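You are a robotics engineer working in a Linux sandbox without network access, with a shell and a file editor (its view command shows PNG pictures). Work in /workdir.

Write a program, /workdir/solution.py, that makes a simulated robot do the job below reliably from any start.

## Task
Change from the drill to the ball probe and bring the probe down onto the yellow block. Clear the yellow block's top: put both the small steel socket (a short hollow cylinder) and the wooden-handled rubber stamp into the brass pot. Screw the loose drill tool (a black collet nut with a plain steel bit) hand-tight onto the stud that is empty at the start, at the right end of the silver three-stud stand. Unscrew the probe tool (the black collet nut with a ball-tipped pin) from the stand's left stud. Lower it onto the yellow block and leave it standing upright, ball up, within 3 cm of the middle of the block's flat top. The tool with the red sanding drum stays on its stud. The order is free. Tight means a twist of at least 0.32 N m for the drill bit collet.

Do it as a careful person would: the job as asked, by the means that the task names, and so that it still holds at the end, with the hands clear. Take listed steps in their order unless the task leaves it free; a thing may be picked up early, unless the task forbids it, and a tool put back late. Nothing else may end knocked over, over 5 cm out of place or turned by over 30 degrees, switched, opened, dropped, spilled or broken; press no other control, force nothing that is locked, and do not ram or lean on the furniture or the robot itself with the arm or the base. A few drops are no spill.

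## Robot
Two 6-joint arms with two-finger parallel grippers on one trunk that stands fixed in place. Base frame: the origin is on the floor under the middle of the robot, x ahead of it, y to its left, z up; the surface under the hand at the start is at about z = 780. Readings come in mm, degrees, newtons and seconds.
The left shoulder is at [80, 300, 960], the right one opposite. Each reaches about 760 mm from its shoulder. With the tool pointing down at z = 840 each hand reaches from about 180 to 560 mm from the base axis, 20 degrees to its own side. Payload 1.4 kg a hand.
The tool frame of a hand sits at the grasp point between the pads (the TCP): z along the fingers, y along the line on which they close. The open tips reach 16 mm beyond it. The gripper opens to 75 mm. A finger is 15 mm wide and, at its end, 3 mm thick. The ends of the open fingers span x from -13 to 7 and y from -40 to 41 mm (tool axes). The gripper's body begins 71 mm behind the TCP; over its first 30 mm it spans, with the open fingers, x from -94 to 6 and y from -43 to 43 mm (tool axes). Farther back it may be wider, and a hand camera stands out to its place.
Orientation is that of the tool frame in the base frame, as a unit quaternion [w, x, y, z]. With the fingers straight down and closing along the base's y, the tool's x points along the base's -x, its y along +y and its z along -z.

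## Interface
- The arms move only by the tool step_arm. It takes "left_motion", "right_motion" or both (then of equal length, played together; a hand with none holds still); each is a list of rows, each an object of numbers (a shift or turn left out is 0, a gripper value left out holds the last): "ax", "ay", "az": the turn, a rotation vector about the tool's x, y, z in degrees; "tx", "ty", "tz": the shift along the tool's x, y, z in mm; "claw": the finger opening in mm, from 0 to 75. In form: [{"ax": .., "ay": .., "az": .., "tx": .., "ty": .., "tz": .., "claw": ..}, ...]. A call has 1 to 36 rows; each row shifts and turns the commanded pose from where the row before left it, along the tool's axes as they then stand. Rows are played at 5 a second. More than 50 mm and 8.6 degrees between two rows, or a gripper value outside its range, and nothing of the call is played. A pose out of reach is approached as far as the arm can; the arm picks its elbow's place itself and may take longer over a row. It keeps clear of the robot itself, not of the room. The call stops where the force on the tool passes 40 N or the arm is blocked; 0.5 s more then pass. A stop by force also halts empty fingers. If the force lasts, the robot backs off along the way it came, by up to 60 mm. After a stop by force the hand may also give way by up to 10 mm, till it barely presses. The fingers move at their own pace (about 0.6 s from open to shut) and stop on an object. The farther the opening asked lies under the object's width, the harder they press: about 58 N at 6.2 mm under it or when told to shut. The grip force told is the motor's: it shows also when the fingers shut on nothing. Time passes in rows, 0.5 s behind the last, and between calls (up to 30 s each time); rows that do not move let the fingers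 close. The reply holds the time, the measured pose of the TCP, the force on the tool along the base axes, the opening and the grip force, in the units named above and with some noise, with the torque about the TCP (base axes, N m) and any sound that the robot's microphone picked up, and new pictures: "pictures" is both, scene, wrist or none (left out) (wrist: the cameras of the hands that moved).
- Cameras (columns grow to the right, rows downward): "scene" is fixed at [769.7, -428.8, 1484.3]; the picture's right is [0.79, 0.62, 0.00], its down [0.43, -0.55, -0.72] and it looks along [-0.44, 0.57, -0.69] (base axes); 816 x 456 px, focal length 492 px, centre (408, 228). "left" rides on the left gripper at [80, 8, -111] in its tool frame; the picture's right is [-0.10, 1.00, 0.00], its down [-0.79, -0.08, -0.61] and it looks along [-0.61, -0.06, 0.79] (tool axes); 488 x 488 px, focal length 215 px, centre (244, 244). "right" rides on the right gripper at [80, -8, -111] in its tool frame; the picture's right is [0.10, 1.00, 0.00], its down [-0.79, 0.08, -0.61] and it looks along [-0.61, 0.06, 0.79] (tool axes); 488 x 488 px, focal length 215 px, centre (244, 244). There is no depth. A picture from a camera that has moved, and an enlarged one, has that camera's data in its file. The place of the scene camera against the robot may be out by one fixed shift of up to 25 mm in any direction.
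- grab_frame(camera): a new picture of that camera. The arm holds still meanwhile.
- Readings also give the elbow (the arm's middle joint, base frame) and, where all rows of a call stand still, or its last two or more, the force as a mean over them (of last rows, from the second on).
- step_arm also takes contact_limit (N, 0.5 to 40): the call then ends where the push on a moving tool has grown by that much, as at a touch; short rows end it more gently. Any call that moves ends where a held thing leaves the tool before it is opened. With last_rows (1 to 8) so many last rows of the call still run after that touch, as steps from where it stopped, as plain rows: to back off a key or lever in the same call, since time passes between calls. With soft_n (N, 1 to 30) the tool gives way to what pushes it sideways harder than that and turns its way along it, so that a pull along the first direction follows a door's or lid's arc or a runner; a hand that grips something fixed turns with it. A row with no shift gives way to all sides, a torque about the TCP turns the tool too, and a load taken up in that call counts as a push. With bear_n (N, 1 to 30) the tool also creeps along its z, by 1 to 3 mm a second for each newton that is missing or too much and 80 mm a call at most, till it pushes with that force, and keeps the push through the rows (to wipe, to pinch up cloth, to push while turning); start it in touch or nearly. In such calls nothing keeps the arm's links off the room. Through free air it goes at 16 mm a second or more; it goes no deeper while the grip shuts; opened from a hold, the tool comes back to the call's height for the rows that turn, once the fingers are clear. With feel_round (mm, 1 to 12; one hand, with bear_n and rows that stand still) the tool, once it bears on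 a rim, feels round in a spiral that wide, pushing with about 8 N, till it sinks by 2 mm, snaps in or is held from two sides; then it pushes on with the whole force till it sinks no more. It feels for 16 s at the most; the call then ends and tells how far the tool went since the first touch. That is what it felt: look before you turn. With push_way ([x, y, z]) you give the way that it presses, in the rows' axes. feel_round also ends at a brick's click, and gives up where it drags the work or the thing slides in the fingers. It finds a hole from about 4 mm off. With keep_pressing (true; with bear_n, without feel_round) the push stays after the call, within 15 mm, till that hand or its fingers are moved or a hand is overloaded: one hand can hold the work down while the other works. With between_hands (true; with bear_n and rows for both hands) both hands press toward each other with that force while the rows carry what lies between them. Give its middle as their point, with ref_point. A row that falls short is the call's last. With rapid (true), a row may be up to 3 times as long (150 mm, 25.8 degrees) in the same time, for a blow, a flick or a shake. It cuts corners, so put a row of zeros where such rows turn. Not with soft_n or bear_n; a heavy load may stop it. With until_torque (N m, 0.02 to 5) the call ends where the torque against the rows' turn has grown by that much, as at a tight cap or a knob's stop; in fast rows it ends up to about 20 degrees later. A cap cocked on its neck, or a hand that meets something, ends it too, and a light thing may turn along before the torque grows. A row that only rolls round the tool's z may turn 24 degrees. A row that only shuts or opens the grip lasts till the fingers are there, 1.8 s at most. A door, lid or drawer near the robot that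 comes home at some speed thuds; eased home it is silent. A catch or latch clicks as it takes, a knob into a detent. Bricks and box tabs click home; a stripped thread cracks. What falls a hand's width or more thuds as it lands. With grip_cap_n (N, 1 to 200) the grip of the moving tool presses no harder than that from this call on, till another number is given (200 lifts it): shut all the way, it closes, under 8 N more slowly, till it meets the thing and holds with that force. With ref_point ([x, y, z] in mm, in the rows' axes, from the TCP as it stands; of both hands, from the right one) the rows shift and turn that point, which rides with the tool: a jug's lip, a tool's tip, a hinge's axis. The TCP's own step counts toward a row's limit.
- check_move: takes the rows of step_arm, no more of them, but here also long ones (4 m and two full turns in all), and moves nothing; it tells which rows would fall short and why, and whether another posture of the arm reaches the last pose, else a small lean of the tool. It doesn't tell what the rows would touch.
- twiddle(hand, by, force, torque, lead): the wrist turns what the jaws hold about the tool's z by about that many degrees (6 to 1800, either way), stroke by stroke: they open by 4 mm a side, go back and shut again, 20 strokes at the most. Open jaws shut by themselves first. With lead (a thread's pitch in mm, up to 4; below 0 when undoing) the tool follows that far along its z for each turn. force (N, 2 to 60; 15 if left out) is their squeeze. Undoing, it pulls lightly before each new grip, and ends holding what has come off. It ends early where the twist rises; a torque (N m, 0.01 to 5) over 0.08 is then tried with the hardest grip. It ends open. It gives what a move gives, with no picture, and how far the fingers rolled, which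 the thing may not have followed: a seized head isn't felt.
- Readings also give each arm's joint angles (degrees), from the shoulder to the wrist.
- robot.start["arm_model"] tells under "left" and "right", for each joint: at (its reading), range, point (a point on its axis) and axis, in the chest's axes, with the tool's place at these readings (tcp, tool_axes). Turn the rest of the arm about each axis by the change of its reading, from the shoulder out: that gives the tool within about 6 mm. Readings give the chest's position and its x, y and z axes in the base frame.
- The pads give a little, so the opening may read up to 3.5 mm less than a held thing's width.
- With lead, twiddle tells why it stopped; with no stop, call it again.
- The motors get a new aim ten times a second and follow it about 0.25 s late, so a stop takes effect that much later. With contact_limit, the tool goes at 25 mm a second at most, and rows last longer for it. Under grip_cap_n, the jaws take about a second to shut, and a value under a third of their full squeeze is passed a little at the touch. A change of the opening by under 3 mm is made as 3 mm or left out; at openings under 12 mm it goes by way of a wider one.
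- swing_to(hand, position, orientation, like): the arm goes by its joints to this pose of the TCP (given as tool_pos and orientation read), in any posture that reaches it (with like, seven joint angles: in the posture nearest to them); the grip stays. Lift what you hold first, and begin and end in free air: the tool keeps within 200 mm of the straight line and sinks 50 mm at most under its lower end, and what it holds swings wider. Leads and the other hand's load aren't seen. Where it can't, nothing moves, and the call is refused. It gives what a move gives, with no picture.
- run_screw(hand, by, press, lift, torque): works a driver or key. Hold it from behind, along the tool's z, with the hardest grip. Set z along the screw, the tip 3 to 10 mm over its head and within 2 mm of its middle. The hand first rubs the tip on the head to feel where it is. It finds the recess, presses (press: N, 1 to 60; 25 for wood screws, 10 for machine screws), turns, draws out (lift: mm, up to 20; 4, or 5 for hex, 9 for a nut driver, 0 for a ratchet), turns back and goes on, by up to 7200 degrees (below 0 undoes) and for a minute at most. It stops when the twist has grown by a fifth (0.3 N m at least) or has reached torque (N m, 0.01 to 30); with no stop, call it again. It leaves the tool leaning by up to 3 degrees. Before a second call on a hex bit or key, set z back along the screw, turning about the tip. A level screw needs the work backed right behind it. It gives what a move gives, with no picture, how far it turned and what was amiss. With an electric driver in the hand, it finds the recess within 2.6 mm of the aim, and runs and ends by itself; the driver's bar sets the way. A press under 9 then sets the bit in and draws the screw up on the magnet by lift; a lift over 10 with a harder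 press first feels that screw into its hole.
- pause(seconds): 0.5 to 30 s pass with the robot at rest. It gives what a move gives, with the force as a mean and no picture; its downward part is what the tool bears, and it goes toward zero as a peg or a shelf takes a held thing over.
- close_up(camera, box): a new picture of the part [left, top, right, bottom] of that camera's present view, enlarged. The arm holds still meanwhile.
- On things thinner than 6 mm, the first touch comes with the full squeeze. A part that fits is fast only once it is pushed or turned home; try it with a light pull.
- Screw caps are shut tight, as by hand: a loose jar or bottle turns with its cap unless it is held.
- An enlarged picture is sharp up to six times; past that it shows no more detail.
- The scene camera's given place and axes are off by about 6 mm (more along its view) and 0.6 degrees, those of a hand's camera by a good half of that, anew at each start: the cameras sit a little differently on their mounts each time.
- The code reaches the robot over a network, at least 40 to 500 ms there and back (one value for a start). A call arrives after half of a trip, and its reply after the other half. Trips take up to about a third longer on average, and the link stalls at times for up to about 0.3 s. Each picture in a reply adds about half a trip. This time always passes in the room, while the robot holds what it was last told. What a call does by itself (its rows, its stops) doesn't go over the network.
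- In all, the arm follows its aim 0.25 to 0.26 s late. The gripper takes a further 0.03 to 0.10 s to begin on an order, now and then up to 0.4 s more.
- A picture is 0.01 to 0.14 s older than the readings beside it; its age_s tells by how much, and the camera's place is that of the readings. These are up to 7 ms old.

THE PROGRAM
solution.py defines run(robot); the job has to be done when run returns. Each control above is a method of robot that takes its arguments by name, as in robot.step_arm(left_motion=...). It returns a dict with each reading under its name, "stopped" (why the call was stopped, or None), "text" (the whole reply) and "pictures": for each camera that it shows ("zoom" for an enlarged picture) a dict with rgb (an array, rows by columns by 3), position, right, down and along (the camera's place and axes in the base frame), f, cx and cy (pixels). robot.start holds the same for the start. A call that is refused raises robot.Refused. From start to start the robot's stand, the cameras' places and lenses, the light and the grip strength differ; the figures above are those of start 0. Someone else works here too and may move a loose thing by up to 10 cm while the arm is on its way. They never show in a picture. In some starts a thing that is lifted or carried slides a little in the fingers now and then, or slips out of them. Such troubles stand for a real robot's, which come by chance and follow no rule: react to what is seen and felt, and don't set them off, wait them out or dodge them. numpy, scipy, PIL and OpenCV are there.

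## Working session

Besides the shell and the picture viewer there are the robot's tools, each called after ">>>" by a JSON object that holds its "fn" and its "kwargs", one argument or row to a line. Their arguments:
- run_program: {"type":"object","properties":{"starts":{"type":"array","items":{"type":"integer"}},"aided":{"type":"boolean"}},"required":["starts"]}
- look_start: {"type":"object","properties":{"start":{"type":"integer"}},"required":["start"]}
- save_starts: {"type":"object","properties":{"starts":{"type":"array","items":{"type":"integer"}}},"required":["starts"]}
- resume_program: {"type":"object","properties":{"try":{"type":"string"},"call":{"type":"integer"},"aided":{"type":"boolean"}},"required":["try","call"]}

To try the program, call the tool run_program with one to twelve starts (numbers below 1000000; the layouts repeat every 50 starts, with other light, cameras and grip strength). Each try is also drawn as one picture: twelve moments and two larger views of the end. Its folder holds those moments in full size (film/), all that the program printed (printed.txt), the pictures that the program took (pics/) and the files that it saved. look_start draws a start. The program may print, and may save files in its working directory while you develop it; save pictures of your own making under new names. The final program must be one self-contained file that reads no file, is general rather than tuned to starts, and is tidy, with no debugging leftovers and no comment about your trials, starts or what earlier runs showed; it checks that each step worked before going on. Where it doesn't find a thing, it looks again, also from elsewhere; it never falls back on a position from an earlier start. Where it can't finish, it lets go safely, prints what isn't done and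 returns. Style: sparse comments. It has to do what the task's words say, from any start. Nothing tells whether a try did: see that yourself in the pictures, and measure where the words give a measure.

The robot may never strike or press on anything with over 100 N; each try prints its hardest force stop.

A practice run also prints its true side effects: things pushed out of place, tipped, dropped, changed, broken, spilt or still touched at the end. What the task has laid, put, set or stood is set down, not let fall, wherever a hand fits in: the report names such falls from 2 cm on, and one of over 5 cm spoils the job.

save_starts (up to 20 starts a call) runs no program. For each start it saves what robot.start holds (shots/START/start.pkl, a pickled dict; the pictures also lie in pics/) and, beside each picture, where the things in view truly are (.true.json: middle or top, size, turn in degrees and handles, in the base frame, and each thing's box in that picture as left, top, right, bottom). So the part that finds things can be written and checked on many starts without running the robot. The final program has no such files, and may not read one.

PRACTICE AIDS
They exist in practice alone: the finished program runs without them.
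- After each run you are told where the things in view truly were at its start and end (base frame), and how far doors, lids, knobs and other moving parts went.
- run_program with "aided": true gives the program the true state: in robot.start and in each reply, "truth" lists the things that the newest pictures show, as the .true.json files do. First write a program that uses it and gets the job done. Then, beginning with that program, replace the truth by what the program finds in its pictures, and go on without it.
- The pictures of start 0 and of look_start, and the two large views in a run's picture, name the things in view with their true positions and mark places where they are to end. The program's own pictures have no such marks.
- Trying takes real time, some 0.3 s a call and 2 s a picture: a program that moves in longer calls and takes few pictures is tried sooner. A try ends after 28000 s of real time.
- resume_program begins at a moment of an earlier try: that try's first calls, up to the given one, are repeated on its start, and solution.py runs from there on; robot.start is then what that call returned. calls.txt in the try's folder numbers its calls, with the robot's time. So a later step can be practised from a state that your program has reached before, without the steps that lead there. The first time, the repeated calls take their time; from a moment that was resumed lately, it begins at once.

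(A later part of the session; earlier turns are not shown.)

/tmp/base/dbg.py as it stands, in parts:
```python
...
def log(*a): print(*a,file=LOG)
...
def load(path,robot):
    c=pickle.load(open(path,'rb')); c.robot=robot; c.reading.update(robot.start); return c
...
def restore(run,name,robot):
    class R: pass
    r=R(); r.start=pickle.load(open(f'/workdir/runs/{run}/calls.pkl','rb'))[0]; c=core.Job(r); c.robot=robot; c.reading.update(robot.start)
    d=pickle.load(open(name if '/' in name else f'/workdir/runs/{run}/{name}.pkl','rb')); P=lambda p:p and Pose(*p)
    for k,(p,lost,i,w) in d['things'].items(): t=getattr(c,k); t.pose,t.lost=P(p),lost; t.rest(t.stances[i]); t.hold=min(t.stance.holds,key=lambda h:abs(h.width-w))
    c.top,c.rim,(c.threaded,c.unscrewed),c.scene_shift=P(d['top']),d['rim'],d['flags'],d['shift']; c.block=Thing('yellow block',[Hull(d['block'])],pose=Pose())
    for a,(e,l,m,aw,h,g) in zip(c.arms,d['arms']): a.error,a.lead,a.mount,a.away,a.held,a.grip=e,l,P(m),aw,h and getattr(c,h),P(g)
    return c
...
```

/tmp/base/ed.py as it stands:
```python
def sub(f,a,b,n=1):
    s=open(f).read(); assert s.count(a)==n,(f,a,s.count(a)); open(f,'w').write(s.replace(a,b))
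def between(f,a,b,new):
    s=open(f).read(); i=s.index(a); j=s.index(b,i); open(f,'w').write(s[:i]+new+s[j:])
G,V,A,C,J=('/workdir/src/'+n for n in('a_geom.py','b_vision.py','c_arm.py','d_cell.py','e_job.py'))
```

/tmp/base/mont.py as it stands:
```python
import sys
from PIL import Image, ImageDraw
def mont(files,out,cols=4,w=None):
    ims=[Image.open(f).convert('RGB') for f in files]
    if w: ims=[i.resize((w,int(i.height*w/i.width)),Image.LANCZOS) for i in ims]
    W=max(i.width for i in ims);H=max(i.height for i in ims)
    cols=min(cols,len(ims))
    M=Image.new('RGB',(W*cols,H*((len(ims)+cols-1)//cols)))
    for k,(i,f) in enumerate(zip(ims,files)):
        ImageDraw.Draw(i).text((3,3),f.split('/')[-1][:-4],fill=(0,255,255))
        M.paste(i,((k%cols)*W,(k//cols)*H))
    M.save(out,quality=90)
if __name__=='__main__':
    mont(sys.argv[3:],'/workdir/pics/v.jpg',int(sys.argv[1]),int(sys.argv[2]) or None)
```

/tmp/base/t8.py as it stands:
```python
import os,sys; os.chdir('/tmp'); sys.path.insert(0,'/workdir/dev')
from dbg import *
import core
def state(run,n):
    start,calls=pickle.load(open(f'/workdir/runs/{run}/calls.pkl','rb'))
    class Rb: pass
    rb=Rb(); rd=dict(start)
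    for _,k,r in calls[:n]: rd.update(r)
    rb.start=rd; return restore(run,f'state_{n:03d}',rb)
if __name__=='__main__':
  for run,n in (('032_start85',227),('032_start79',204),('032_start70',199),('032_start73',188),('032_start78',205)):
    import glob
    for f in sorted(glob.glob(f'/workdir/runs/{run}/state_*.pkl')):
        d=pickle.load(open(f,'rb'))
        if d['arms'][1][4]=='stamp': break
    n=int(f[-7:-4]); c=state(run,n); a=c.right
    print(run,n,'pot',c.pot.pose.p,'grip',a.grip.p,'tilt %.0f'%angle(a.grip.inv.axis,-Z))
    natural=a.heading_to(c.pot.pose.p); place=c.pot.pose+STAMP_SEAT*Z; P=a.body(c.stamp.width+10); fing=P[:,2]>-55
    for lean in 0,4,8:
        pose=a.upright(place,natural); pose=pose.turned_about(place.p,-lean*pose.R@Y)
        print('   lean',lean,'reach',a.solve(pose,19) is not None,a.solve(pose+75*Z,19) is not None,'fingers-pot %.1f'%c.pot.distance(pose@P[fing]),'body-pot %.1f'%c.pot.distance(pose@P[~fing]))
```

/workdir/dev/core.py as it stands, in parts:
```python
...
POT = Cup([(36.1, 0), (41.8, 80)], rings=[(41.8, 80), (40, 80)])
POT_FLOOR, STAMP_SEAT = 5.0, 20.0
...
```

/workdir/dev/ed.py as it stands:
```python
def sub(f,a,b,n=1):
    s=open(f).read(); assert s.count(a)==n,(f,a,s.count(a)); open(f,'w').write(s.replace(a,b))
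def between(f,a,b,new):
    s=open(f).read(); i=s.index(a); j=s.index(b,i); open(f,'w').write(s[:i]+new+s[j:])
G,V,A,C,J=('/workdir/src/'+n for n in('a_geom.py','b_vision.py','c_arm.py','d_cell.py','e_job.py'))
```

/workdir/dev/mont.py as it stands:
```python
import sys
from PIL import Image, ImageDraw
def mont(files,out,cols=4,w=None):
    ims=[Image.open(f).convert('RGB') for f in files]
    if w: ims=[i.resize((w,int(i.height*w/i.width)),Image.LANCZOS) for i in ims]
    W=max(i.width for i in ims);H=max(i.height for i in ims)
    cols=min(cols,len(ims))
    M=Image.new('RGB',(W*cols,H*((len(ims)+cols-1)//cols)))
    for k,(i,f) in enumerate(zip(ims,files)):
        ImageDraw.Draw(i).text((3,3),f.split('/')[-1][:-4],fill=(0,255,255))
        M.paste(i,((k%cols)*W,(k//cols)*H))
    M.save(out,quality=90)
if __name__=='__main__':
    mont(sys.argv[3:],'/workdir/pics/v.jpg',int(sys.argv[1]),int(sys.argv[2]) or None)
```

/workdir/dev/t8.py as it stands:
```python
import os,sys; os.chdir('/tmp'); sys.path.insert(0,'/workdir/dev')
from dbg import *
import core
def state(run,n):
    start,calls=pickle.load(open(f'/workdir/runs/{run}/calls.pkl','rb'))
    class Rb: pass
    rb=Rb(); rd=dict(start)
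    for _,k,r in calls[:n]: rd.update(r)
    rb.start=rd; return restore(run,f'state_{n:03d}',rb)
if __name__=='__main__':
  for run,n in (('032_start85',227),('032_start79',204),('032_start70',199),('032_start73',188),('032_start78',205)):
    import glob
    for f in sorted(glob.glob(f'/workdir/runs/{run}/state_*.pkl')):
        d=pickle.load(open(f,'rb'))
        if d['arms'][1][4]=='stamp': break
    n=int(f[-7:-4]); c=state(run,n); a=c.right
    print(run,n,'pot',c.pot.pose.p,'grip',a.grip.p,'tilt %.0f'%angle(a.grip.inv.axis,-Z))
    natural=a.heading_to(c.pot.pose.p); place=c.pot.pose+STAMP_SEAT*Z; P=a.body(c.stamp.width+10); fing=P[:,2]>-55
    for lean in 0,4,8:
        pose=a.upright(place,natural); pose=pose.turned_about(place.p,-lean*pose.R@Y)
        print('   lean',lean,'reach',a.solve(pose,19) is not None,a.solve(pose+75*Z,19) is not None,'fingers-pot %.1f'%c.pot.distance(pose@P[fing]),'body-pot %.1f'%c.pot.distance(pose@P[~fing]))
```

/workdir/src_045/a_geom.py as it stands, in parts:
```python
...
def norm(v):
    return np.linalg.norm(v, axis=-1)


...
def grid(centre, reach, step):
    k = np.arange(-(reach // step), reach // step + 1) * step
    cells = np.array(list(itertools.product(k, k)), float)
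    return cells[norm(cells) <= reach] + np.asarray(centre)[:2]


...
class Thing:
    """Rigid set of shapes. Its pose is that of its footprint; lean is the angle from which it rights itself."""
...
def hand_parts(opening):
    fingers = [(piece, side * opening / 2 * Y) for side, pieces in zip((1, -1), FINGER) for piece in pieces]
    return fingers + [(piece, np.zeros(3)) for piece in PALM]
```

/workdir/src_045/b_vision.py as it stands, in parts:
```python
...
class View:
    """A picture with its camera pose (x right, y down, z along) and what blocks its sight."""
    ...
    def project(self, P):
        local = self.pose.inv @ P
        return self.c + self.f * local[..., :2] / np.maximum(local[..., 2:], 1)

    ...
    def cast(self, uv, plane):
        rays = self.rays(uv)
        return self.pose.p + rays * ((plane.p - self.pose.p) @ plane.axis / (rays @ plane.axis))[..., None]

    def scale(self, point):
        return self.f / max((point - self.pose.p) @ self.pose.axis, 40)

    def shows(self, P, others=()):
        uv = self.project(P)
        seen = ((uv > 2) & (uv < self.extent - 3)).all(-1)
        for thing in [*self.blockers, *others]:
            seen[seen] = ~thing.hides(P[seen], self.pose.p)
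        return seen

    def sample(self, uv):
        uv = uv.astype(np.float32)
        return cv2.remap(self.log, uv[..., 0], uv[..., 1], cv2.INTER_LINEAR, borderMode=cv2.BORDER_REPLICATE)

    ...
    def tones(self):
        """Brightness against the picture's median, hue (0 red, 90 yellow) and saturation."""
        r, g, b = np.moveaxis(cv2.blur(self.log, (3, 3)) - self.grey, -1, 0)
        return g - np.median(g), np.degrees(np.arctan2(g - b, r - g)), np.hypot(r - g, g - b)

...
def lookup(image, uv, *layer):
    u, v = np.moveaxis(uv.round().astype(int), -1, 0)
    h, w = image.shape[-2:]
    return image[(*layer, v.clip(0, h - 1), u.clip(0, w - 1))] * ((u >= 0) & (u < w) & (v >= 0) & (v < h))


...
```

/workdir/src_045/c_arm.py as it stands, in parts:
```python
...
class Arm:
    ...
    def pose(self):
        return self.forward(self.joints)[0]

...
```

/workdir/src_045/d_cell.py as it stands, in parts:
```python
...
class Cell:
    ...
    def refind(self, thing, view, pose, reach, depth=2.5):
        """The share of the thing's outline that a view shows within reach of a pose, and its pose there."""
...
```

```bash
cd /workdir; grep -E "^X!|^X~|BUG" runs/045_start*/log.txt | grep -vE "carry:|pass_over:" | cut -c1-160 | uniq -c; awk '/X> put_in_pot socket/{f=1} f' runs/045_start257/log.txt | head -120 | cut -c1-170
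```

```text
      1 runs/045_start257/log.txt:X~ expect 13.4 of 22.0 settle pick
      1 runs/045_start257/log.txt:X! put_in_pot: the socket is not in the pot
      1 runs/045_start257/log.txt:X! pick: the socket was not where it had been
      1 runs/045_start257/log.txt:X! put_in_pot: the socket was not where it had been
      1 runs/045_start257/log.txt:X! search: the socket was not found
      1 runs/045_start257/log.txt:X! put_in_pot: the socket was not found
      1 runs/045_start257/log.txt:X! search: the socket was not found
      1 runs/045_start257/log.txt:X! put_in_pot: the socket was not found
      1 runs/045_start257/log.txt:X! search: the socket was not found
      1 runs/045_start257/log.txt:X! put_in_pot: the socket was not found
      1 runs/045_start257/log.txt:X! search: the socket was not found
      1 runs/045_start257/log.txt:X! put_in_pot: the socket was not found
      1 runs/045_start257/log.txt:X! search: the socket was not found
      1 runs/045_start257/log.txt:X! put_in_pot: the socket was not found
      1 runs/045_start257/log.txt:X! search: the socket was not found
      1 runs/045_start257/log.txt:X! put_in_pot: the socket was not found
      1 runs/045_start257/log.txt:X! search: the socket was not found
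      1 runs/045_start257/log.txt:X! put_in_pot: the socket was not found
      1 runs/045_start257/log.txt:X! search: the socket was not found
      1 runs/045_start257/log.txt:X! put_in_pot: the socket was not found
      1 runs/045_start257/log.txt:X! search: the socket was not found
      1 runs/045_start257/log.txt:X! put_in_pot: the socket was not found
      1 runs/045_start258/log.txt:X~ expect 13.2 of 22.0 settle pick
      1 runs/045_start258/log.txt:X! pick: the stamp was not where it had been
      1 runs/045_start258/log.txt:X! put_in_pot: the stamp was not where it had been
      1 runs/045_start258/log.txt:X~ expect 8.4 of 14.0 sink pick
      1 runs/045_start261/log.txt:X~ expect 12.4 of 22.0 settle pick
X> put_in_pot socket
X> search brass pot
X> search socket
X> pick socket
#135 t=244.2 step_arm r n=20 [39.8]  p=[621.7, 82.9, 894.2] F=[-4.7, -3.8, 1.2] M=[-0.04, 0.02, 0.02] w=40.0 g=0.1
#136 close_up {'camera': 'right', 'box': [177, 94, 307, 224]}
   detect[32] socket [631.  107.5 841. ] [ 3.5  1.2 -0. ] share 0.75 0.3s
#137 t=245.5 step_arm r n=1   p=[619.3, 86.3, 889.8] F=[-7.8, -7.3, 0.1] M=[0.01, -0.06, 0.07] w=40.0 g=0.0
#138 t=246.9 step_arm r n=4   p=[628.7, 90.9, 864.8] F=[0.5, 1.7, 0.9] M=[-0.07, 0.09, -0.02] w=40.0 g=0.0
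#139 t=247.9 step_arm r n=2   p=[626.4, 90.1, 856.0] F=[-7.7, -6.9, -2.2] M=[0.04, -0.1, -0.02] w=40.0 g=0.2
X~ expect 13.4 of 22.0 settle pick
#140 t=248.7 step_arm r n=1   p=[630.0, 93.7, 870.6] F=[0.9, 0.1, 0.3] M=[0.05, -0.04, -0.04] w=40.0 g=0.1
#141 t=249.5 step_arm r n=1   p=[627.8, 91.7, 869.4] F=[7.7, 6.0, -1.5] M=[0.0, 0.06, 0.04] w=40.0 g=0.1
#142 close_up {'camera': 'right', 'box': [199, 162, 280, 243]}
   detect[33] socket [631.1 105.9 844.1] [ 3.6  1.1 -0. ] share 0.87 0.2s
#143 t=251.5 step_arm r n=5   p=[629.3, 91.1, 867.3] F=[5.1, 4.8, -0.2] M=[-0.02, 0.03, 0.08] w=40.0 g=0.1
#144 t=252.3 step_arm r n=1   p=[630.0, 91.8, 866.1] F=[4.8, 4.7, 0.0] M=[-0.03, 0.03, 0.01] w=40.0 g=0.0
#145 t=253.1 step_arm r n=1   p=[630.4, 92.8, 866.6] F=[4.1, 2.6, 0.9] M=[0.02, 0.02, 0.04] w=40.0 g=0.1
#146 t=253.9 step_arm r n=1   p=[630.4, 92.6, 863.6] F=[3.6, 2.1, 1.7] M=[0.0, 0.06, -0.01] w=40.0 g=0.1
#147 t=254.7 step_arm r n=1   p=[630.8, 93.1, 861.4] F=[1.6, 2.0, 1.1] M=[0.0, 0.07, 0.05] w=40.0 g=0.1
#148 t=255.9 step_arm r n=2 [0.0]  p=[631.5, 92.8, 861.4] F=[-2.4, -0.8, 1.6] M=[-0.06, 0.07, -0.02] w=16.0 g=49.8
#149 t=257.5 step_arm r n=4   p=[631.2, 90.9, 870.3] F=[-7.6, -4.4, 0.3] M=[0.04, -0.09, -0.06] w=16.0 g=49.9
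#150 close_up {'camera': 'right', 'box': [193, 172, 284, 263]}
#151 t=258.9 pause r n=0  {'seconds': 0.7} p=[630.7, 91.4, 870.5] F=[0.7, -0.5, 0.1] M=[0.03, -0.06, 0.0] w=16.0 g=50.3
#152 close_up {'camera': 'right', 'box': [193, 172, 284, 263]}
   fit[34] socket [20.8  0.2 19.5] [  25.5 -123.4  -13. ] moved [ 1.9  1.8  0.7 -0.3 -2.   0.4] share 0.92
X> socket_release
X< socket_release [15.9  3.5 53.4] tilt 40 low 16 1.0s
#153 t=262.3 step_arm r n=6   p=[617.1, 81.0, 894.3] F=[10.2, 7.4, -0.8] M=[0.01, -0.03, -0.03] w=16.0 g=50.1
#154 t=267.8 step_arm r n=24   p=[661.5, -174.2, 910.2] F=[-1.1, 0.5, 0.9] M=[-0.05, 0.12, -0.08] w=16.0 g=50.0
#155 close_up {'camera': 'right', 'box': [195, 169, 287, 261]}
   fit[35] socket [20.9  0.3 19.3] [  25.6 -123.2  -12.7] moved [ 0.   0.  -0.1 -0.2  0.1  0.2] share 0.93
#156 close_up {'camera': 'right', 'box': [139, 0, 364, 225]}
   detect[36] brass pot [ 654.9 -161.4  780.8] [-0.4  0.6 -0. ] share 0.86 0.2s
X> socket_release
X< socket_release [15.1  3.4 56.1] tilt 43 low 23 1.1s
#157 t=272.1 step_arm r n=10   p=[672.3, -169.8, 890.8] F=[12.6, 2.5, 1.1] M=[0.0, 0.1, -0.06] w=16.0 g=50.0
#158 t=272.9 step_arm r n=1   p=[671.4, -167.0, 889.3] F=[7.2, 1.9, 0.4] M=[-0.02, 0.03, 0.02] w=16.0 g=50.3
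#159 close_up {'camera': 'right', 'box': [144, 10, 352, 217]}
   detect[37] brass pot [ 652.5 -158.6  782.3] [-0.4  0.4 -0. ] share 0.97 0.3s
X> socket_release
X< socket_release [15.1  3.4 56.1] tilt 43 low 24 1.1s
#160 t=275.4 step_arm r n=1   p=[666.7, -163.9, 883.2] F=[14.0, 2.3, 0.2] M=[-0.02, 0.09, 0.08] w=16.0 g=49.7
#161 t=276.3 step_arm r n=1   p=[669.0, -164.7, 889.9] F=[15.1, 3.0, 1.2] M=[-0.02, 0.08, -0.04] w=16.0 g=50.1
#162 t=278.7 step_arm r n=9   p=[669.0, -165.4, 842.0] F=[-4.4, -1.1, 1.6] M=[0.02, 0.09, 0.02] w=16.0 g=49.8
#163 t=279.5 step_arm r n=1   p=[667.2, -164.9, 828.3] F=[4.3, 1.7, 1.2] M=[0.02, 0.12, 0.03] w=16.0 g=50.4
X> release 5 110
#164 t=280.5 step_arm r n=2 [21.0]  p=[667.5, -165.5, 828.2] F=[-0.8, -0.2, 1.8] M=[0.02, 0.05, -0.01] w=21.2 g=0.0
#165 t=282.9 step_arm r n=9   p=[668.3, -164.9, 919.6] F=[-5.0, -0.8, -1.1] M=[0.04, -0.09, 0.03] w=21.2 g=0.0
#166 close_up {'camera': 'right', 'box': [142, 0, 361, 219]}
   detect[38] brass pot [ 653.7 -159.1  781.8] [-0.1 -0.1 -0. ] share 0.99 0.3s
X> search brass pot
X> search socket
#167 close_up {'camera': 'right', 'box': [134, 0, 367, 233]}
   detect[39] brass pot [ 653.7 -159.1  781.8] [-0.1 -0.1 -0. ] share 0.99 0.3s
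#168 t=287.9 step_arm r n=17   p=[287.6, -365.6, 983.1] F=[2.9, -0.2, 2.0] M=[-0.05, -0.01, -0.05] w=21.2 g=0.0
#169 close_up {'camera': 'scene', 'box': [128, 238, 323, 346]}
   detect[40] brass pot [ 651.  -164.3  781.2] [ 0.2  0.2 -0. ] share 1.00 0.3s
#170 t=292.0 step_arm r n=15   p=[590.3, -175.7, 1005.1] F=[-2.4, -1.2, -0.1] M=[-0.01, 0.06, -0.01] w=21.2 g=0.1
#171 close_up {'camera': 'right', 'box': [173, 36, 304, 167]}
   detect[41] brass pot [ 650.6 -161.   780.3] [-0.4  0.2 -0. ] share 1.00 0.4s
#172 t=294.9 step_arm r n=7   p=[634.3, -149.8, 930.8] F=[-5.4, -3.1, 0.1] M=[0.05, 0.02, 0.07] w=21.2 g=0.0
#173 close_up {'camera': 'right', 'box': [140, 14, 324, 199]}
   detect[42] brass pot [ 651.4 -161.2  782.5] [-0.8  0.1 -0. ] share 0.99 0.4s
#174 t=299.6 step_arm r n=17   p=[288.0, -361.6, 975.3] F=[2.5, -0.3, 1.2] M=[-0.05, 0.0, -0.05] w=21.2 g=0.1
#175 t=304.3 step_arm l n=20   p=[550.3, -89.8, 993.9] F=[-4.9, 4.0, -1.1] M=[0.03, 0.07, -0.01] w=75.0 g=0.0
#176 close_up {'camera': 'left', 'box': [175, 47, 303, 175]}
   detect[43] brass pot [ 650.  -168.3  783.1] [-0.6 -0.3 -0. ] share 0.92 0.3s
#177 t=309.6 step_arm l n=21   p=[300.3, 356.6, 979.7] F=[0.9, -0.4, 1.3] M=[0.05, -0.07, -0.03] w=75.0 g=0.1
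#178 close_up {'camera': 'scene', 'box': [40, 201, 404, 404]}
   detect[44] socket [ 736.7 -219.5  780. ] [0.  0.1 0. ] share 0.38 0.2s
   detect[45] socket [665.2 -28.9 824.2] [ 4.3  1.2 -0. ] share 0.21 0.2s
   detect[46] socket lying [ 574.9 -237.4  779.9] [   2.3    0.1 -178.5] share 0.63 0.9s
   detect[47] socket lying [662.3 -37.3 823.7] [  -0.2    5.7 -149.6] share 0.34 0.2s
#179 close_up {'camera': 'scene', 'box': [184, 211, 320, 287]}
   detect[48] socket lying [ 574.2 -240.5  777.7] [   1.8  -12.3 -178.3] share 0.62 0.2s
#180 close_up {'camera': 'scene', 'box': [113, 248, 249, 324]}
   detect[49] socket lying [ 695.2 -238.2  778.1] [-0.9  1.2 -3. ] share 0.46 0.2s
#181 close_up {'camera': 'scene', 'box': [91, 268, 227, 344]}
   detect[50] socket [ 735.1 -225.1  773.7] [ 0.2 -0.2  0. ] share 0.41 0.2s
#182 close_up {'camera': 'scene', 'box': [120, 252, 256, 328]}
   detect[51] socket [ 692.8 -219.8  780.3] [-0.1 -0.   0. ] share 0.34 0.2s
#183 close_up {'camera': 'scene', 'box': [193, 311, 329, 387]}
   detect[52] socket lying [655.9 -46.7 830.3] [   0.7    5.6 -143.2] share 0.42 0.2s
#184 t=316.9 step_arm r n=14   p=[571.9, -180.7, 951.8] F=[-7.7, -3.2, -2.3] M=[0.0, 0.08, -0.03] w=21.2 g=0.0
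#185 close_up {'camera': 'right', 'box': [136, 15, 217, 97]}
   detect[53] socket lying [ 577.7 -239.8  774.3] [  -0.3  -12.5 -178.5] share 0.28 0.3s
#186 close_up {'camera': 'right', 'box': [95, 26, 375, 307]}
   detect[54] socket [626.5 -91.8 780. ] [-0.3 -0.3 -0. ] share 0.36 0.4s
   detect[55] socket [620.8 -28.5 824.9] [4.1 1.  0. ] share 0.22 0.2s
   detect[56] socket lying [ 703.1 -211.2  780.1] [  0.1   0.2 -86.4] share 0.58 1.6s
   detect[57] socket lying [697.   -1.6 825.7] [ 4.7 -1.8 58.5] share 0.48 0.4s
#187 close_up {'camera': 'right', 'box': [150, 123, 232, 204]}
   detect[58] socket lying [ 713.5 -212.4  785. ] [ -4.6  -4.2 -88.1] share 0.55 0.2s
#188 close_up {'camera': 'right', 'box': [279, 176, 360, 258]}
   detect[59] socket lying [694.1 -10.9 819. ] [ 6.  -3.9 58.8] share 0.51 0.2s
#189 close_up {'camera': 'right', 'box': [251, 109, 332, 190]}
   detect[60] socket [623.4 -94.  786.2] [-0.5 -0.4  0. ] share 0.37 0.2s
#190 close_up {'camera': 'right', 'box': [297, 140, 379, 222]}
   detect[61] socket lying [624.2 -38.4 834.9] [ 4.8 -2.2 45.7] share 0.32 0.2s
#191 close_up {'camera': 'right', 'box': [291, 148, 373, 229]}
   detect[62] socket lying [630.9 -31.3 826.6] [ 4.5 -0.7 50.3] share 0.39 0.2s
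#192 t=324.5 step_arm r n=6   p=[573.1, -130.9, 947.3] F=[1.2, 0.2, 1.4] M=[0.08, 0.06, 0.07] w=21.2 g=0.2
#193 close_up {'camera': 'right', 'box': [97, 51, 178, 132]}
   detect[63] socket lying [ 565.3 -239.4  781.6] [   3.7  -12.1 -176.9] share 0.63 0.3s
X! put_in_pot: the socket is not in the pot
X> back_off
#194 t=325.8 step_arm r n=1   p=[573.1, -130.9, 947.0] F=[-2.1, -1.3, 0.2] M=[0.01, 0.03, 0.07] w=21.2 g=0.0
X> put_in_pot socket
X> search brass pot
X> search socket
X> pick socket
#195 t=328.3 step_arm r n=9 [39.8]  p=[558.6, -246.5, 834.4] F=[-0.9, 0.3, -1.1] M=[-0.01, -0.02, -0.05] w=40.0 g=0.2
#196 close_up {'camera': 'right', 'box': [189, 128, 307, 246]}
   detect[64] socket lying [ 593.  -244.5  776.2] [   2.6  -11.7 -168.3] share 0.33 0.4s
X! pick: the socket was not where it had been
X! put_in_pot: the socket was not where it had been
X> back_off
#197 t=331.0 step_arm r n=7   p=[559.2, -246.8, 893.3] F=[-0.5, -0.1, -2.0] M=[0.0, -0.04, -0.01] w=40.0 g=0.0
X> put_in_pot socket
```

```bash
cd /workdir/dev; R=../runs/045_start257; python mont.py 4 400 $R/fit039* $R/fit040* $R/fit041* $R/fit042* $R/fit043* $R/fit048* $R/fit063* $R/fit064*
```

```text
(no output)
```

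View /workdir/pics/v.jpg

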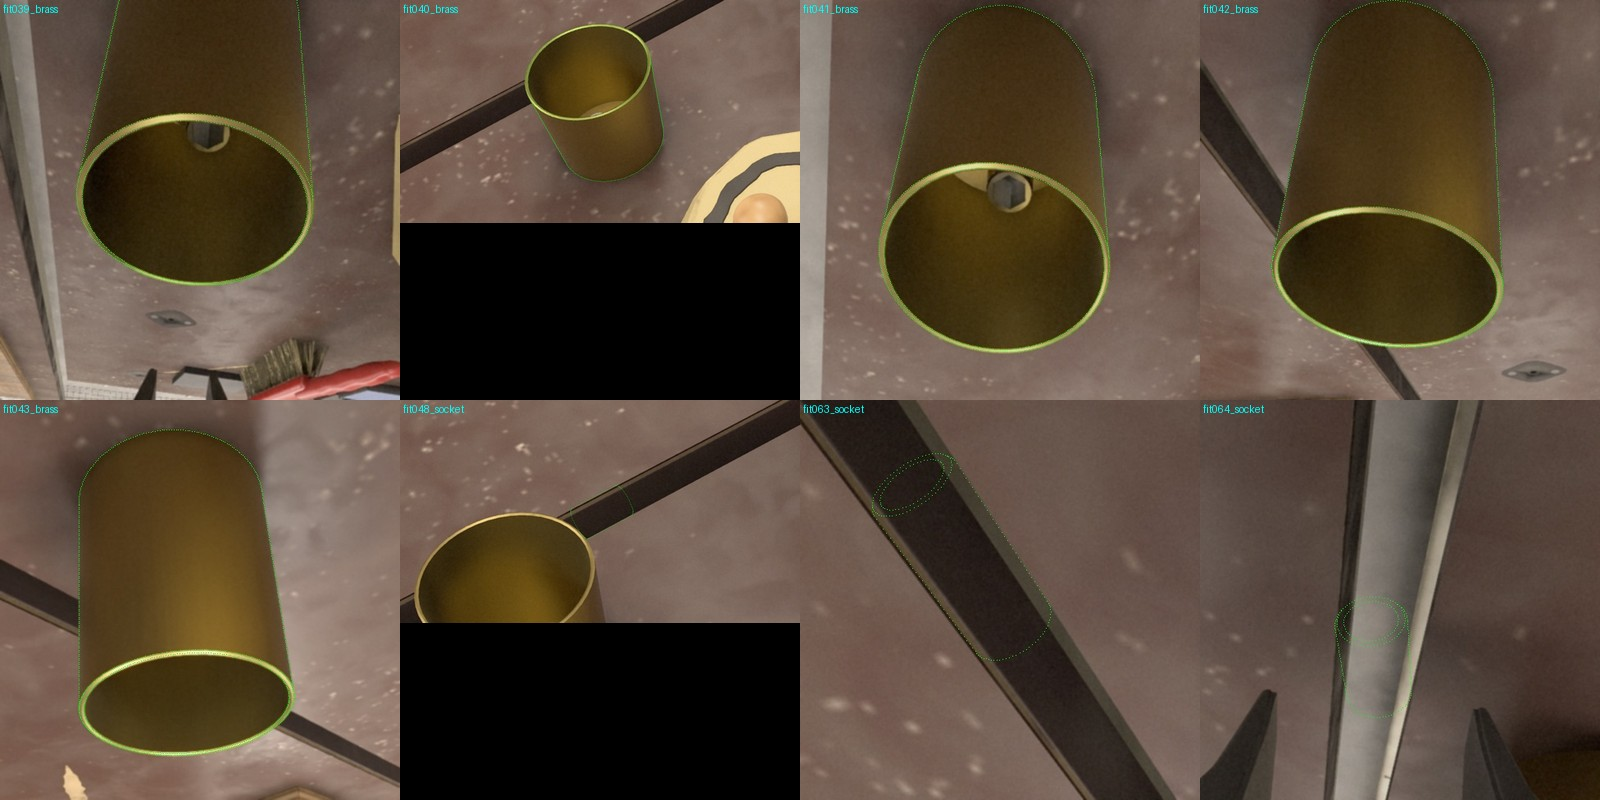

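```bash
cd /workdir/dev; cat > t15.py <<'E'
from t8 import *
import glob,re
core.detect=_detect if 0 else core.detect
import dbg; core.detect=dbg._detect; core.fit=dbg._fit
out=[]
def measure(c,view):
    share, pot = c.refind(c.pot, view, c.pot.pose, 20)
    mouth = pot @ np.insert(grid((0, 0), POT.radius - 7, 1), 2, POT.top, axis=1)
    floor = pot.inv @ view.cast(view.project(mouth), pot + POT_FLOOR * Z)
    unhidden = np.all([view.shows(mouth + 4 * way) for way in (X, -X, Y, -Y)], axis=0)
    sides = [view.sample(view.project(mouth[None] + way / 2))[0] for way in (X, -X, Y, -Y)]
    g=np.hypot(norm(sides[0] - sides[1]), norm(sides[2] - sides[3]))
    ok=unhidden & (abs(norm(floor[:, :2]) - POT.profile[0, 0]) > 6)
    s=np.sort(g[ok])[::-1]
    return share,(s[12] if len(s)>12 else 0),(np.median(s) if len(s) else 0),view.scale(pot.p)
for d in sorted(glob.glob('/workdir/runs/04[125]_*'))+sorted(glob.glob('/workdir/runs/03[89]_*')):
    run=d.split('/')[-1]
    if not os.path.exists(d+'/calls.pkl'): continue
    L=open(d+'/log.txt').read().split('\n'); start,calls=pickle.load(open(d+'/calls.pkl','rb'))
    i=next((k for k,l in enumerate(L) if l.startswith('X> release 5 110')),None)
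    if i is None: continue
    n=max(int(m.group(1)) for l in L[:i] if (m:=re.match(r'#(\d+)',l)))
    j=next((k for k in range(i,len(L)) if L[k].startswith('X> let_go') or L[k].startswith('X!')),len(L))
    pre=[k for k in range(i-25,i) if 'brass pot' in L[k] and 'detect' in L[k]]; post=[k for k in range(i,j) if 'brass pot' in L[k] and 'detect' in L[k]]
    row=run+' '
    for tag,ks in (('EMPTY',pre),('IN',post)):
        row+=' '+tag
        for k in ks:
            m=next(int(mm.group(1)) for l in L[k::-1] if (mm:=re.match(r'#(\d+)',l)))
            class Rb: pass
            rb=Rb(); rd=dict(start)
            for _,_,r in calls[:m]: rd.update(r)
            rb.start=rd
            if k==ks[0]: c=restore(run,f'state_{n:03d}',rb)
            c.reading.update(rd)
            cam=calls[m-1][1]['camera']; pic=list(calls[m-1][2]['pictures'].values())[0]
            if cam=='scene': v=View(pic); v.pose=v.pose+c.scene_shift
            else:
                a=getattr(c,cam); b=[Thing('hand',hand_parts(a.opening),pose=a.pose)]
                if tag=='EMPTY': c.socket.pose=a.pose@a.grip; b.append(c.socket)
                v=View(pic,a.pose@a.mount,a.grey,b)
            if tag=='IN': c.right.held=None; c.socket.lost=True
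            row+=' %s%.2f/%.2f'%(cam[0],*measure(c,v)[1:3])
    print(row,flush=True)
E
timeout 560 python t15.py
```

```text
041_start104  EMPTY r0.16/0.05 r0.16/0.05 IN r1.47/0.05 r1.45/0.05
041_start109  EMPTY r0.14/0.05 r0.16/0.05 IN r1.37/0.05 r1.28/0.05
041_start110  EMPTY r0.22/0.04 r0.14/0.04 IN r0.93/0.04 r0.93/0.04
041_start112  EMPTY r0.26/0.08 r0.28/0.09 IN r1.26/0.09 r1.16/0.09
041_start113  EMPTY r0.10/0.03 r0.12/0.03 IN r1.37/0.03 r1.35/0.03
041_start114  EMPTY r0.15/0.05 r0.17/0.05 IN r1.36/0.05 r1.32/0.05
041_start161  EMPTY r0.14/0.04 r0.46/0.03 IN r0.15/0.05 r0.15/0.05 s1.79/0.06
041_start166  EMPTY r0.15/0.05 r0.17/0.05 IN r0.83/0.05 r0.91/0.05
041_start171  EMPTY r0.16/0.04 r0.50/0.04 IN r1.30/0.05 r1.28/0.04
041_start176  EMPTY r0.12/0.03 r0.54/0.03 IN r0.62/0.04 r0.48/0.04
041_start181  EMPTY r0.13/0.04 r0.44/0.03 IN r0.13/0.04 r0.12/0.04 s1.65/0.07
041_start185  EMPTY r0.17/0.05 r0.46/0.04 IN r0.98/0.06 r0.95/0.06
042_start115  EMPTY r0.20/0.04 r0.13/0.04 IN r0.40/0.03 r0.31/0.03
042_start117  EMPTY r0.10/0.03 r0.13/0.03 IN r0.14/0.03 r0.12/0.03 s0.11/0.04 r0.18/0.03 r0.09/0.03 l0.08/0.03
042_start118  EMPTY r0.24/0.08 r0.29/0.08 IN r1.06/0.09 r1.09/0.09
042_start119  EMPTY r0.16/0.05 r0.17/0.05 IN r1.13/0.05 r1.18/0.05
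042_start120  EMPTY r1.90/0.05 r1.95/0.05 IN r2.11/0.05 r2.14/0.05
042_start122  EMPTY r0.16/0.06 r0.18/0.06 IN r0.76/0.06 r0.65/0.06
042_start123  EMPTY r0.14/0.04 r0.14/0.04 IN r1.30/0.05 r1.39/0.05
042_start201  EMPTY r0.10/0.03 r0.44/0.03 IN r0.10/0.03 r0.09/0.03 s1.36/0.05
042_start206  EMPTY r0.12/0.03 r0.38/0.03 IN r0.84/0.03 r0.90/0.03
042_start211  EMPTY r1.15/0.04 r1.03/0.04 IN r0.00/0.00 s1.27/0.08 s2.12/0.08 s2.07/0.08 s2.04/0.08
042_start216  EMPTY r0.20/0.06 r0.23/0.06 IN r1.58/0.07 r1.91/0.07
042_start221  EMPTY r0.10/0.03 r0.17/0.03 IN r0.62/0.03 r0.77/0.03
045_start250  EMPTY r0.12/0.04 r0.14/0.04 IN r1.24/0.04 r1.16/0.04
045_start251  EMPTY r0.13/0.04 r0.26/0.03 IN r1.32/0.04 r1.25/0.04
045_start252  EMPTY r0.13/0.04 r0.14/0.04 IN r0.86/0.04 r0.94/0.04
045_start253  EMPTY r0.11/0.04 r0.14/0.04 IN r1.32/0.04 r1.28/0.04
045_start254  EMPTY r0.15/0.04 r0.15/0.04 IN r1.57/0.04 r1.37/0.04
045_start255  EMPTY r0.16/0.06 r0.18/0.06 IN r0.97/0.06 r0.84/0.06
045_start256  EMPTY r0.24/0.08 r0.47/0.07 IN r0.48/0.08 r0.52/0.08
045_start257  EMPTY r0.24/0.09 r0.27/0.09 IN r0.28/0.10 r0.26/0.09 s0.20/0.07 r0.24/0.09 r0.24/0.08 l0.13/0.04
045_start258  EMPTY r0.10/0.03 r0.15/0.03 IN r0.19/0.03 r0.32/0.03
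045_start260  EMPTY r0.18/0.06 r0.17/0.05 IN r0.91/0.05 r0.93/0.06
045_start261  EMPTY r0.14/0.04 r0.47/0.04 IN r1.62/0.05 r1.48/0.05
045_start265  EMPTY r0.25/0.05 r0.16/0.05 IN r1.04/0.04 r1.12/0.04
038_start100  EMPTY r0.26/0.09 r0.26/0.09 IN r1.45/0.09 r1.34/0.10
038_start102  EMPTY r0.26/0.05 r0.17/0.05 IN r1.03/0.05 r1.00/0.05
038_start103  EMPTY r0.22/0.07 r0.23/0.07 IN r1.08/0.07 r1.27/0.07
038_start105  EMPTY r0.24/0.07 r0.19/0.07 IN r1.23/0.07 r1.23/0.07
038_start107  EMPTY r0.15/0.04 r0.15/0.05 IN r0.16/0.05 r0.17/0.04 s1.34/0.04
038_start108  EMPTY r0.11/0.03 r0.39/0.03 IN r0.14/0.04 r0.14/0.04 s1.52/0.04
038_start121  EMPTY r0.09/0.03 r0.22/0.03 IN r0.81/0.03 r0.72/0.03
038_start126  EMPTY r0.26/0.07 r0.42/0.07 IN r0.26/0.09 r0.25/0.09 s1.66/0.06
038_start90  EMPTY r0.14/0.04 r0.14/0.04 IN r1.58/0.04 r1.56/0.04
038_start91  EMPTY r0.17/0.05 r0.17/0.05 IN r1.26/0.06 r1.03/0.06
038_start92  EMPTY r0.13/0.04 r0.13/0.04 IN r1.69/0.04 r1.58/0.04
038_start93  EMPTY r0.17/0.06 r0.18/0.05 IN r1.29/0.06 r1.15/0.06
039_start131  EMPTY r0.11/0.03 r0.45/0.03 IN r0.15/0.03 r0.11/0.03 s0.17/0.06 r1.00/0.03
039_start133  EMPTY r0.16/0.05 r0.17/0.05 IN r1.42/0.05 r1.16/0.05
039_start135  EMPTY r0.34/0.06 r0.40/0.05 IN r1.36/0.08 r1.19/0.08
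039_start137  EMPTY r0.10/0.03 r0.11/0.03 IN r1.24/0.03 r1.26/0.03
039_start156  EMPTY r0.23/0.06 r0.47/0.06 IN r1.65/0.08 r1.59/0.08
039_start94  EMPTY r0.10/0.03 r0.11/0.03 IN r1.11/0.03 r1.04/0.03
039_start95  EMPTY r0.28/0.10 r0.31/0.09 IN r1.43/0.10 r1.15/0.10
039_start96  EMPTY r0.13/0.04 r0.15/0.04 IN r1.53/0.04 r1.64/0.04
039_start97  EMPTY r0.16/0.05 r0.18/0.05 IN r1.41/0.05 r1.52/0.05
039_start98  EMPTY r0.29/0.10 r0.30/0.10 IN r0.94/0.10 r0.83/0.10
039_start99  EMPTY r0.13/0.04 r0.15/0.04 IN r1.62/0.04 r1.47/0.04
```

```bash
cd /workdir/dev; cat > t16.py <<'E'
from t8 import *
import dbg; core.detect=dbg._detect; core.fit=dbg._fit
ims=[]
for run,n,ms in (('045_start257',166,(167,171)),('042_start117',None,None)):
    start,calls=pickle.load(open(f'/workdir/runs/{run}/calls.pkl','rb'))
    if n is None:
        import re
        L=open(f'/workdir/runs/{run}/log.txt').read().split('\n'); i=next(k for k,l in enumerate(L) if l.startswith('X> release 5 110')); i=next(k for k in range(i,len(L)) if L[k].startswith('X> search socket'))
        n=max(int(m.group(1)) for l in L[:i] if (m:=re.match(r'#(\d+)',l))); ms=[k+1 for k in range(n,n+10) if calls[k][0]=='close_up' and calls[k][1]['camera']=='right'][:2]
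    c=state(run,n)
    for m in ms:
        for _,_,r in calls[n:m]: c.reading.update(r)
        a=c.right; pic=list(calls[m-1][2]['pictures'].values())[0]
        view=View(pic,a.pose@a.mount,a.grey,[Thing('hand',hand_parts(a.opening),pose=a.pose)])
        share, pot = c.refind(c.pot, view, c.pot.pose, 20)
        mouth = pot @ np.insert(grid((0, 0), POT.radius - 7, 1), 2, POT.top, axis=1)
        floor = pot.inv @ view.cast(view.project(mouth), pot + POT_FLOOR * Z)
        unhidden = np.all([view.shows(mouth + 4 * way) for way in (X, -X, Y, -Y)], axis=0)
        ok=unhidden & (abs(norm(floor[:, :2]) - POT.profile[0, 0]) > 6)
        im=(255*(pic['rgb']/255)**.6).astype(np.uint8)
        for u,v in view.project(mouth[ok]).round().astype(int): im[v,u]=(0,255,0)
        ims.append(im)
cv2.imwrite('/workdir/pics/v.jpg',np.hstack(ims)[...,::-1])
E
python t16.py
```

```text
(no output)
```

View /workdir/pics/v.jpg

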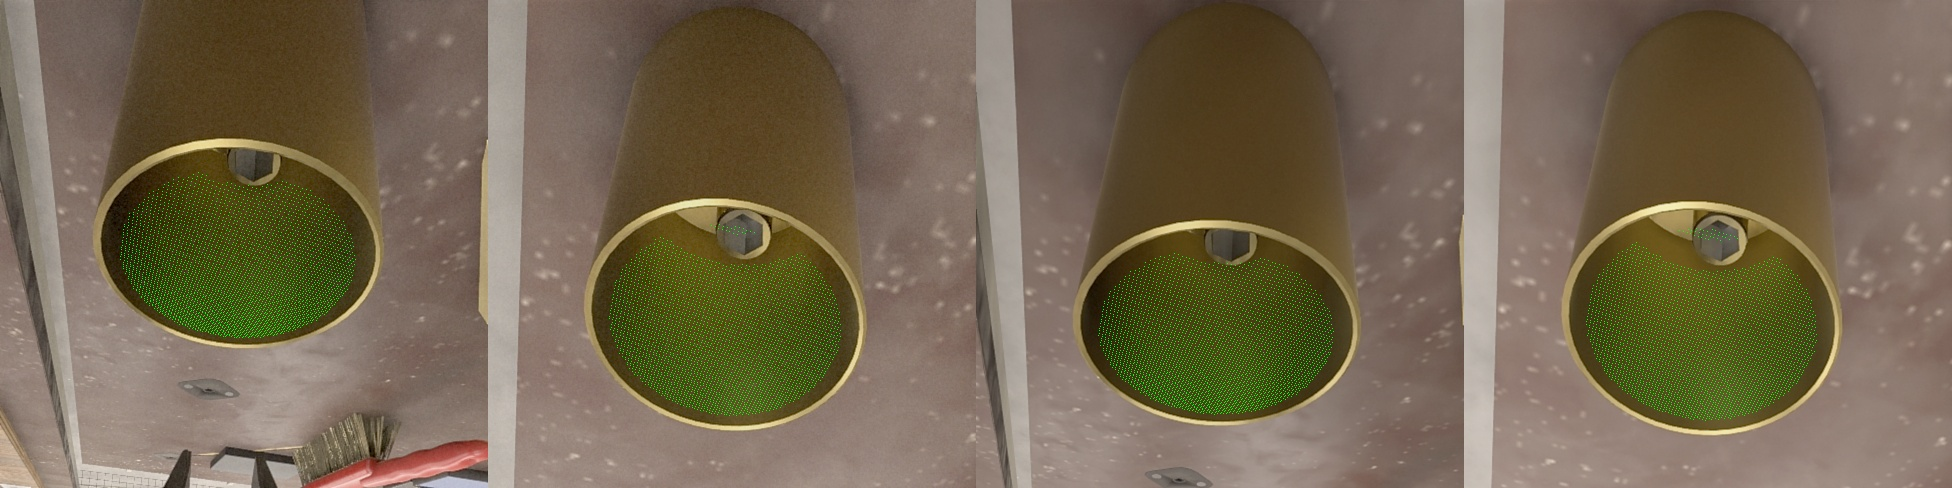

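```bash
cd /workdir/dev; python - <<'E'
from ed import *
sub('t15.py',"""    return share,(s[12] if len(s)>12 else 0),(np.median(s) if len(s) else 0),view.scale(pot.p)""","""    sat=np.sort(lookup(view.tones()[2],view.project(mouth))[unhidden])
    return share,(s[12] if len(s)>12 else 0),(sat[12] if len(sat)>12 else 9)""")
E
timeout 560 python t15.py | awk '{$1=substr($1,10); print}' | tr -d r | sed 's/0\././g; s/EMPTY//'
```

```text
104  .16/.37 .16/.42 IN 1.47/.17 1.45/.18
109  .14/.35 .16/.30 IN 1.37/.10 1.28/.10
110  .22/.35 .14/.41 IN .93/.10 .93/.10
112  .26/.44 .28/.37 IN 1.26/.10 1.16/.08
113  .10/.46 .12/.47 IN 1.37/.15 1.35/.16
114  .15/.34 .17/.34 IN 1.36/.16 1.32/.15
161  .14/.41 .46/.48 IN .15/.39 .15/.38 s1.79/.17
166  .15/.38 .17/.43 IN .83/.27 .91/.29
171  .16/.48 .50/.49 IN 1.30/.17 1.28/.18
176  .12/.41 .54/.45 IN .62/.42 .48/.45
181  .13/.45 .44/.42 IN .13/.44 .12/.46 s1.65/.10
185  .17/.42 .46/.47 IN .98/.32 .95/.31
115  .20/.35 .13/.39 IN .40/.09 .31/.08
117  .10/.29 .13/.32 IN .14/.19 .12/.18 s.11/.50 .18/.10 .09/.45 l.08/.48
118  .24/.43 .29/.42 IN 1.06/.15 1.09/.17
119  .16/.42 .17/.42 IN 1.13/.10 1.18/.09
120  1.90/.30 1.95/.26 IN 2.11/.17 2.14/.17
122  .16/.43 .18/.43 IN .76/.09 .65/.09
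123  .14/.31 .14/.34 IN 1.30/.21 1.39/.20
201  .10/.44 .44/.40 IN .10/.41 .09/.42 s1.36/.00
206  .12/.47 .38/.49 IN .84/.33 .90/.28
211  1.15/.39 1.03/.39 IN .00/9.00 s1.27/.14 s2.12/.13 s2.07/.13 s2.04/.13
216  .20/.42 .23/.46 IN 1.58/.11 1.91/.13
221  .10/.41 .17/.46 IN .62/.39 .77/.40
250  .12/.39 .14/.44 IN 1.24/.12 1.16/.12
251  .13/.43 .26/.49 IN 1.32/.15 1.25/.16
252  .13/.48 .14/.47 IN .86/.14 .94/.16
253  .11/.41 .14/.41 IN 1.32/.14 1.28/.17
254  .15/.32 .15/.38 IN 1.57/.17 1.37/.16
255  .16/.39 .18/.38 IN .97/.07 .84/.07
256  .24/.41 .47/.47 IN .48/.42 .52/.42
257  .24/.20 .27/.24 IN .28/.20 .26/.24 s.20/.52 .24/.11 .24/.40 l.13/.48
258  .10/.40 .15/.47 IN .19/.43 .32/.41
260  .18/.39 .17/.49 IN .91/.10 .93/.10
261  .14/.46 .47/.48 IN 1.62/.17 1.48/.16
265  .25/.44 .16/.43 IN 1.04/.07 1.12/.08
100  .26/.38 .26/.44 IN 1.45/.09 1.34/.09
102  .26/.35 .17/.41 IN 1.03/.09 1.00/.08
103  .22/.36 .23/.48 IN 1.08/.15 1.27/.15
105  .24/.29 .19/.34 IN 1.23/.12 1.23/.12
107  .15/.47 .15/.47 IN .16/.50 .17/.50 s1.34/.32
108  .11/.43 .39/.49 IN .14/.44 .14/.41 s1.52/.05
121  .09/.37 .22/.48 IN .81/.36 .72/.37
126  .26/.46 .42/.47 IN .26/.44 .25/.41 s1.66/.01
90  .14/.42 .14/.45 IN 1.58/.11 1.56/.13
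91  .17/.37 .17/.42 IN 1.26/.20 1.03/.18
92  .13/.28 .13/.36 IN 1.69/.18 1.58/.15
93  .17/.35 .18/.42 IN 1.29/.19 1.15/.19
131  .11/.45 .45/.36 IN .15/.50 .11/.48 s.17/.48 1.00/.26
133  .16/.45 .17/.47 IN 1.42/.19 1.16/.16
135  .34/.49 .40/.29 IN 1.36/.12 1.19/.12
137  .10/.47 .11/.49 IN 1.24/.19 1.26/.21
156  .23/.47 .47/.48 IN 1.65/.12 1.59/.13
94  .10/.49 .11/.49 IN 1.11/.15 1.04/.15
95  .28/.30 .31/.38 IN 1.43/.16 1.15/.17
96  .13/.34 .15/.37 IN 1.53/.12 1.64/.11
97  .16/.41 .18/.38 IN 1.41/.14 1.52/.13
98  .29/.29 .30/.35 IN .94/.24 .83/.24
99  .13/.32 .15/.37 IN 1.62/.15 1.47/.17
```

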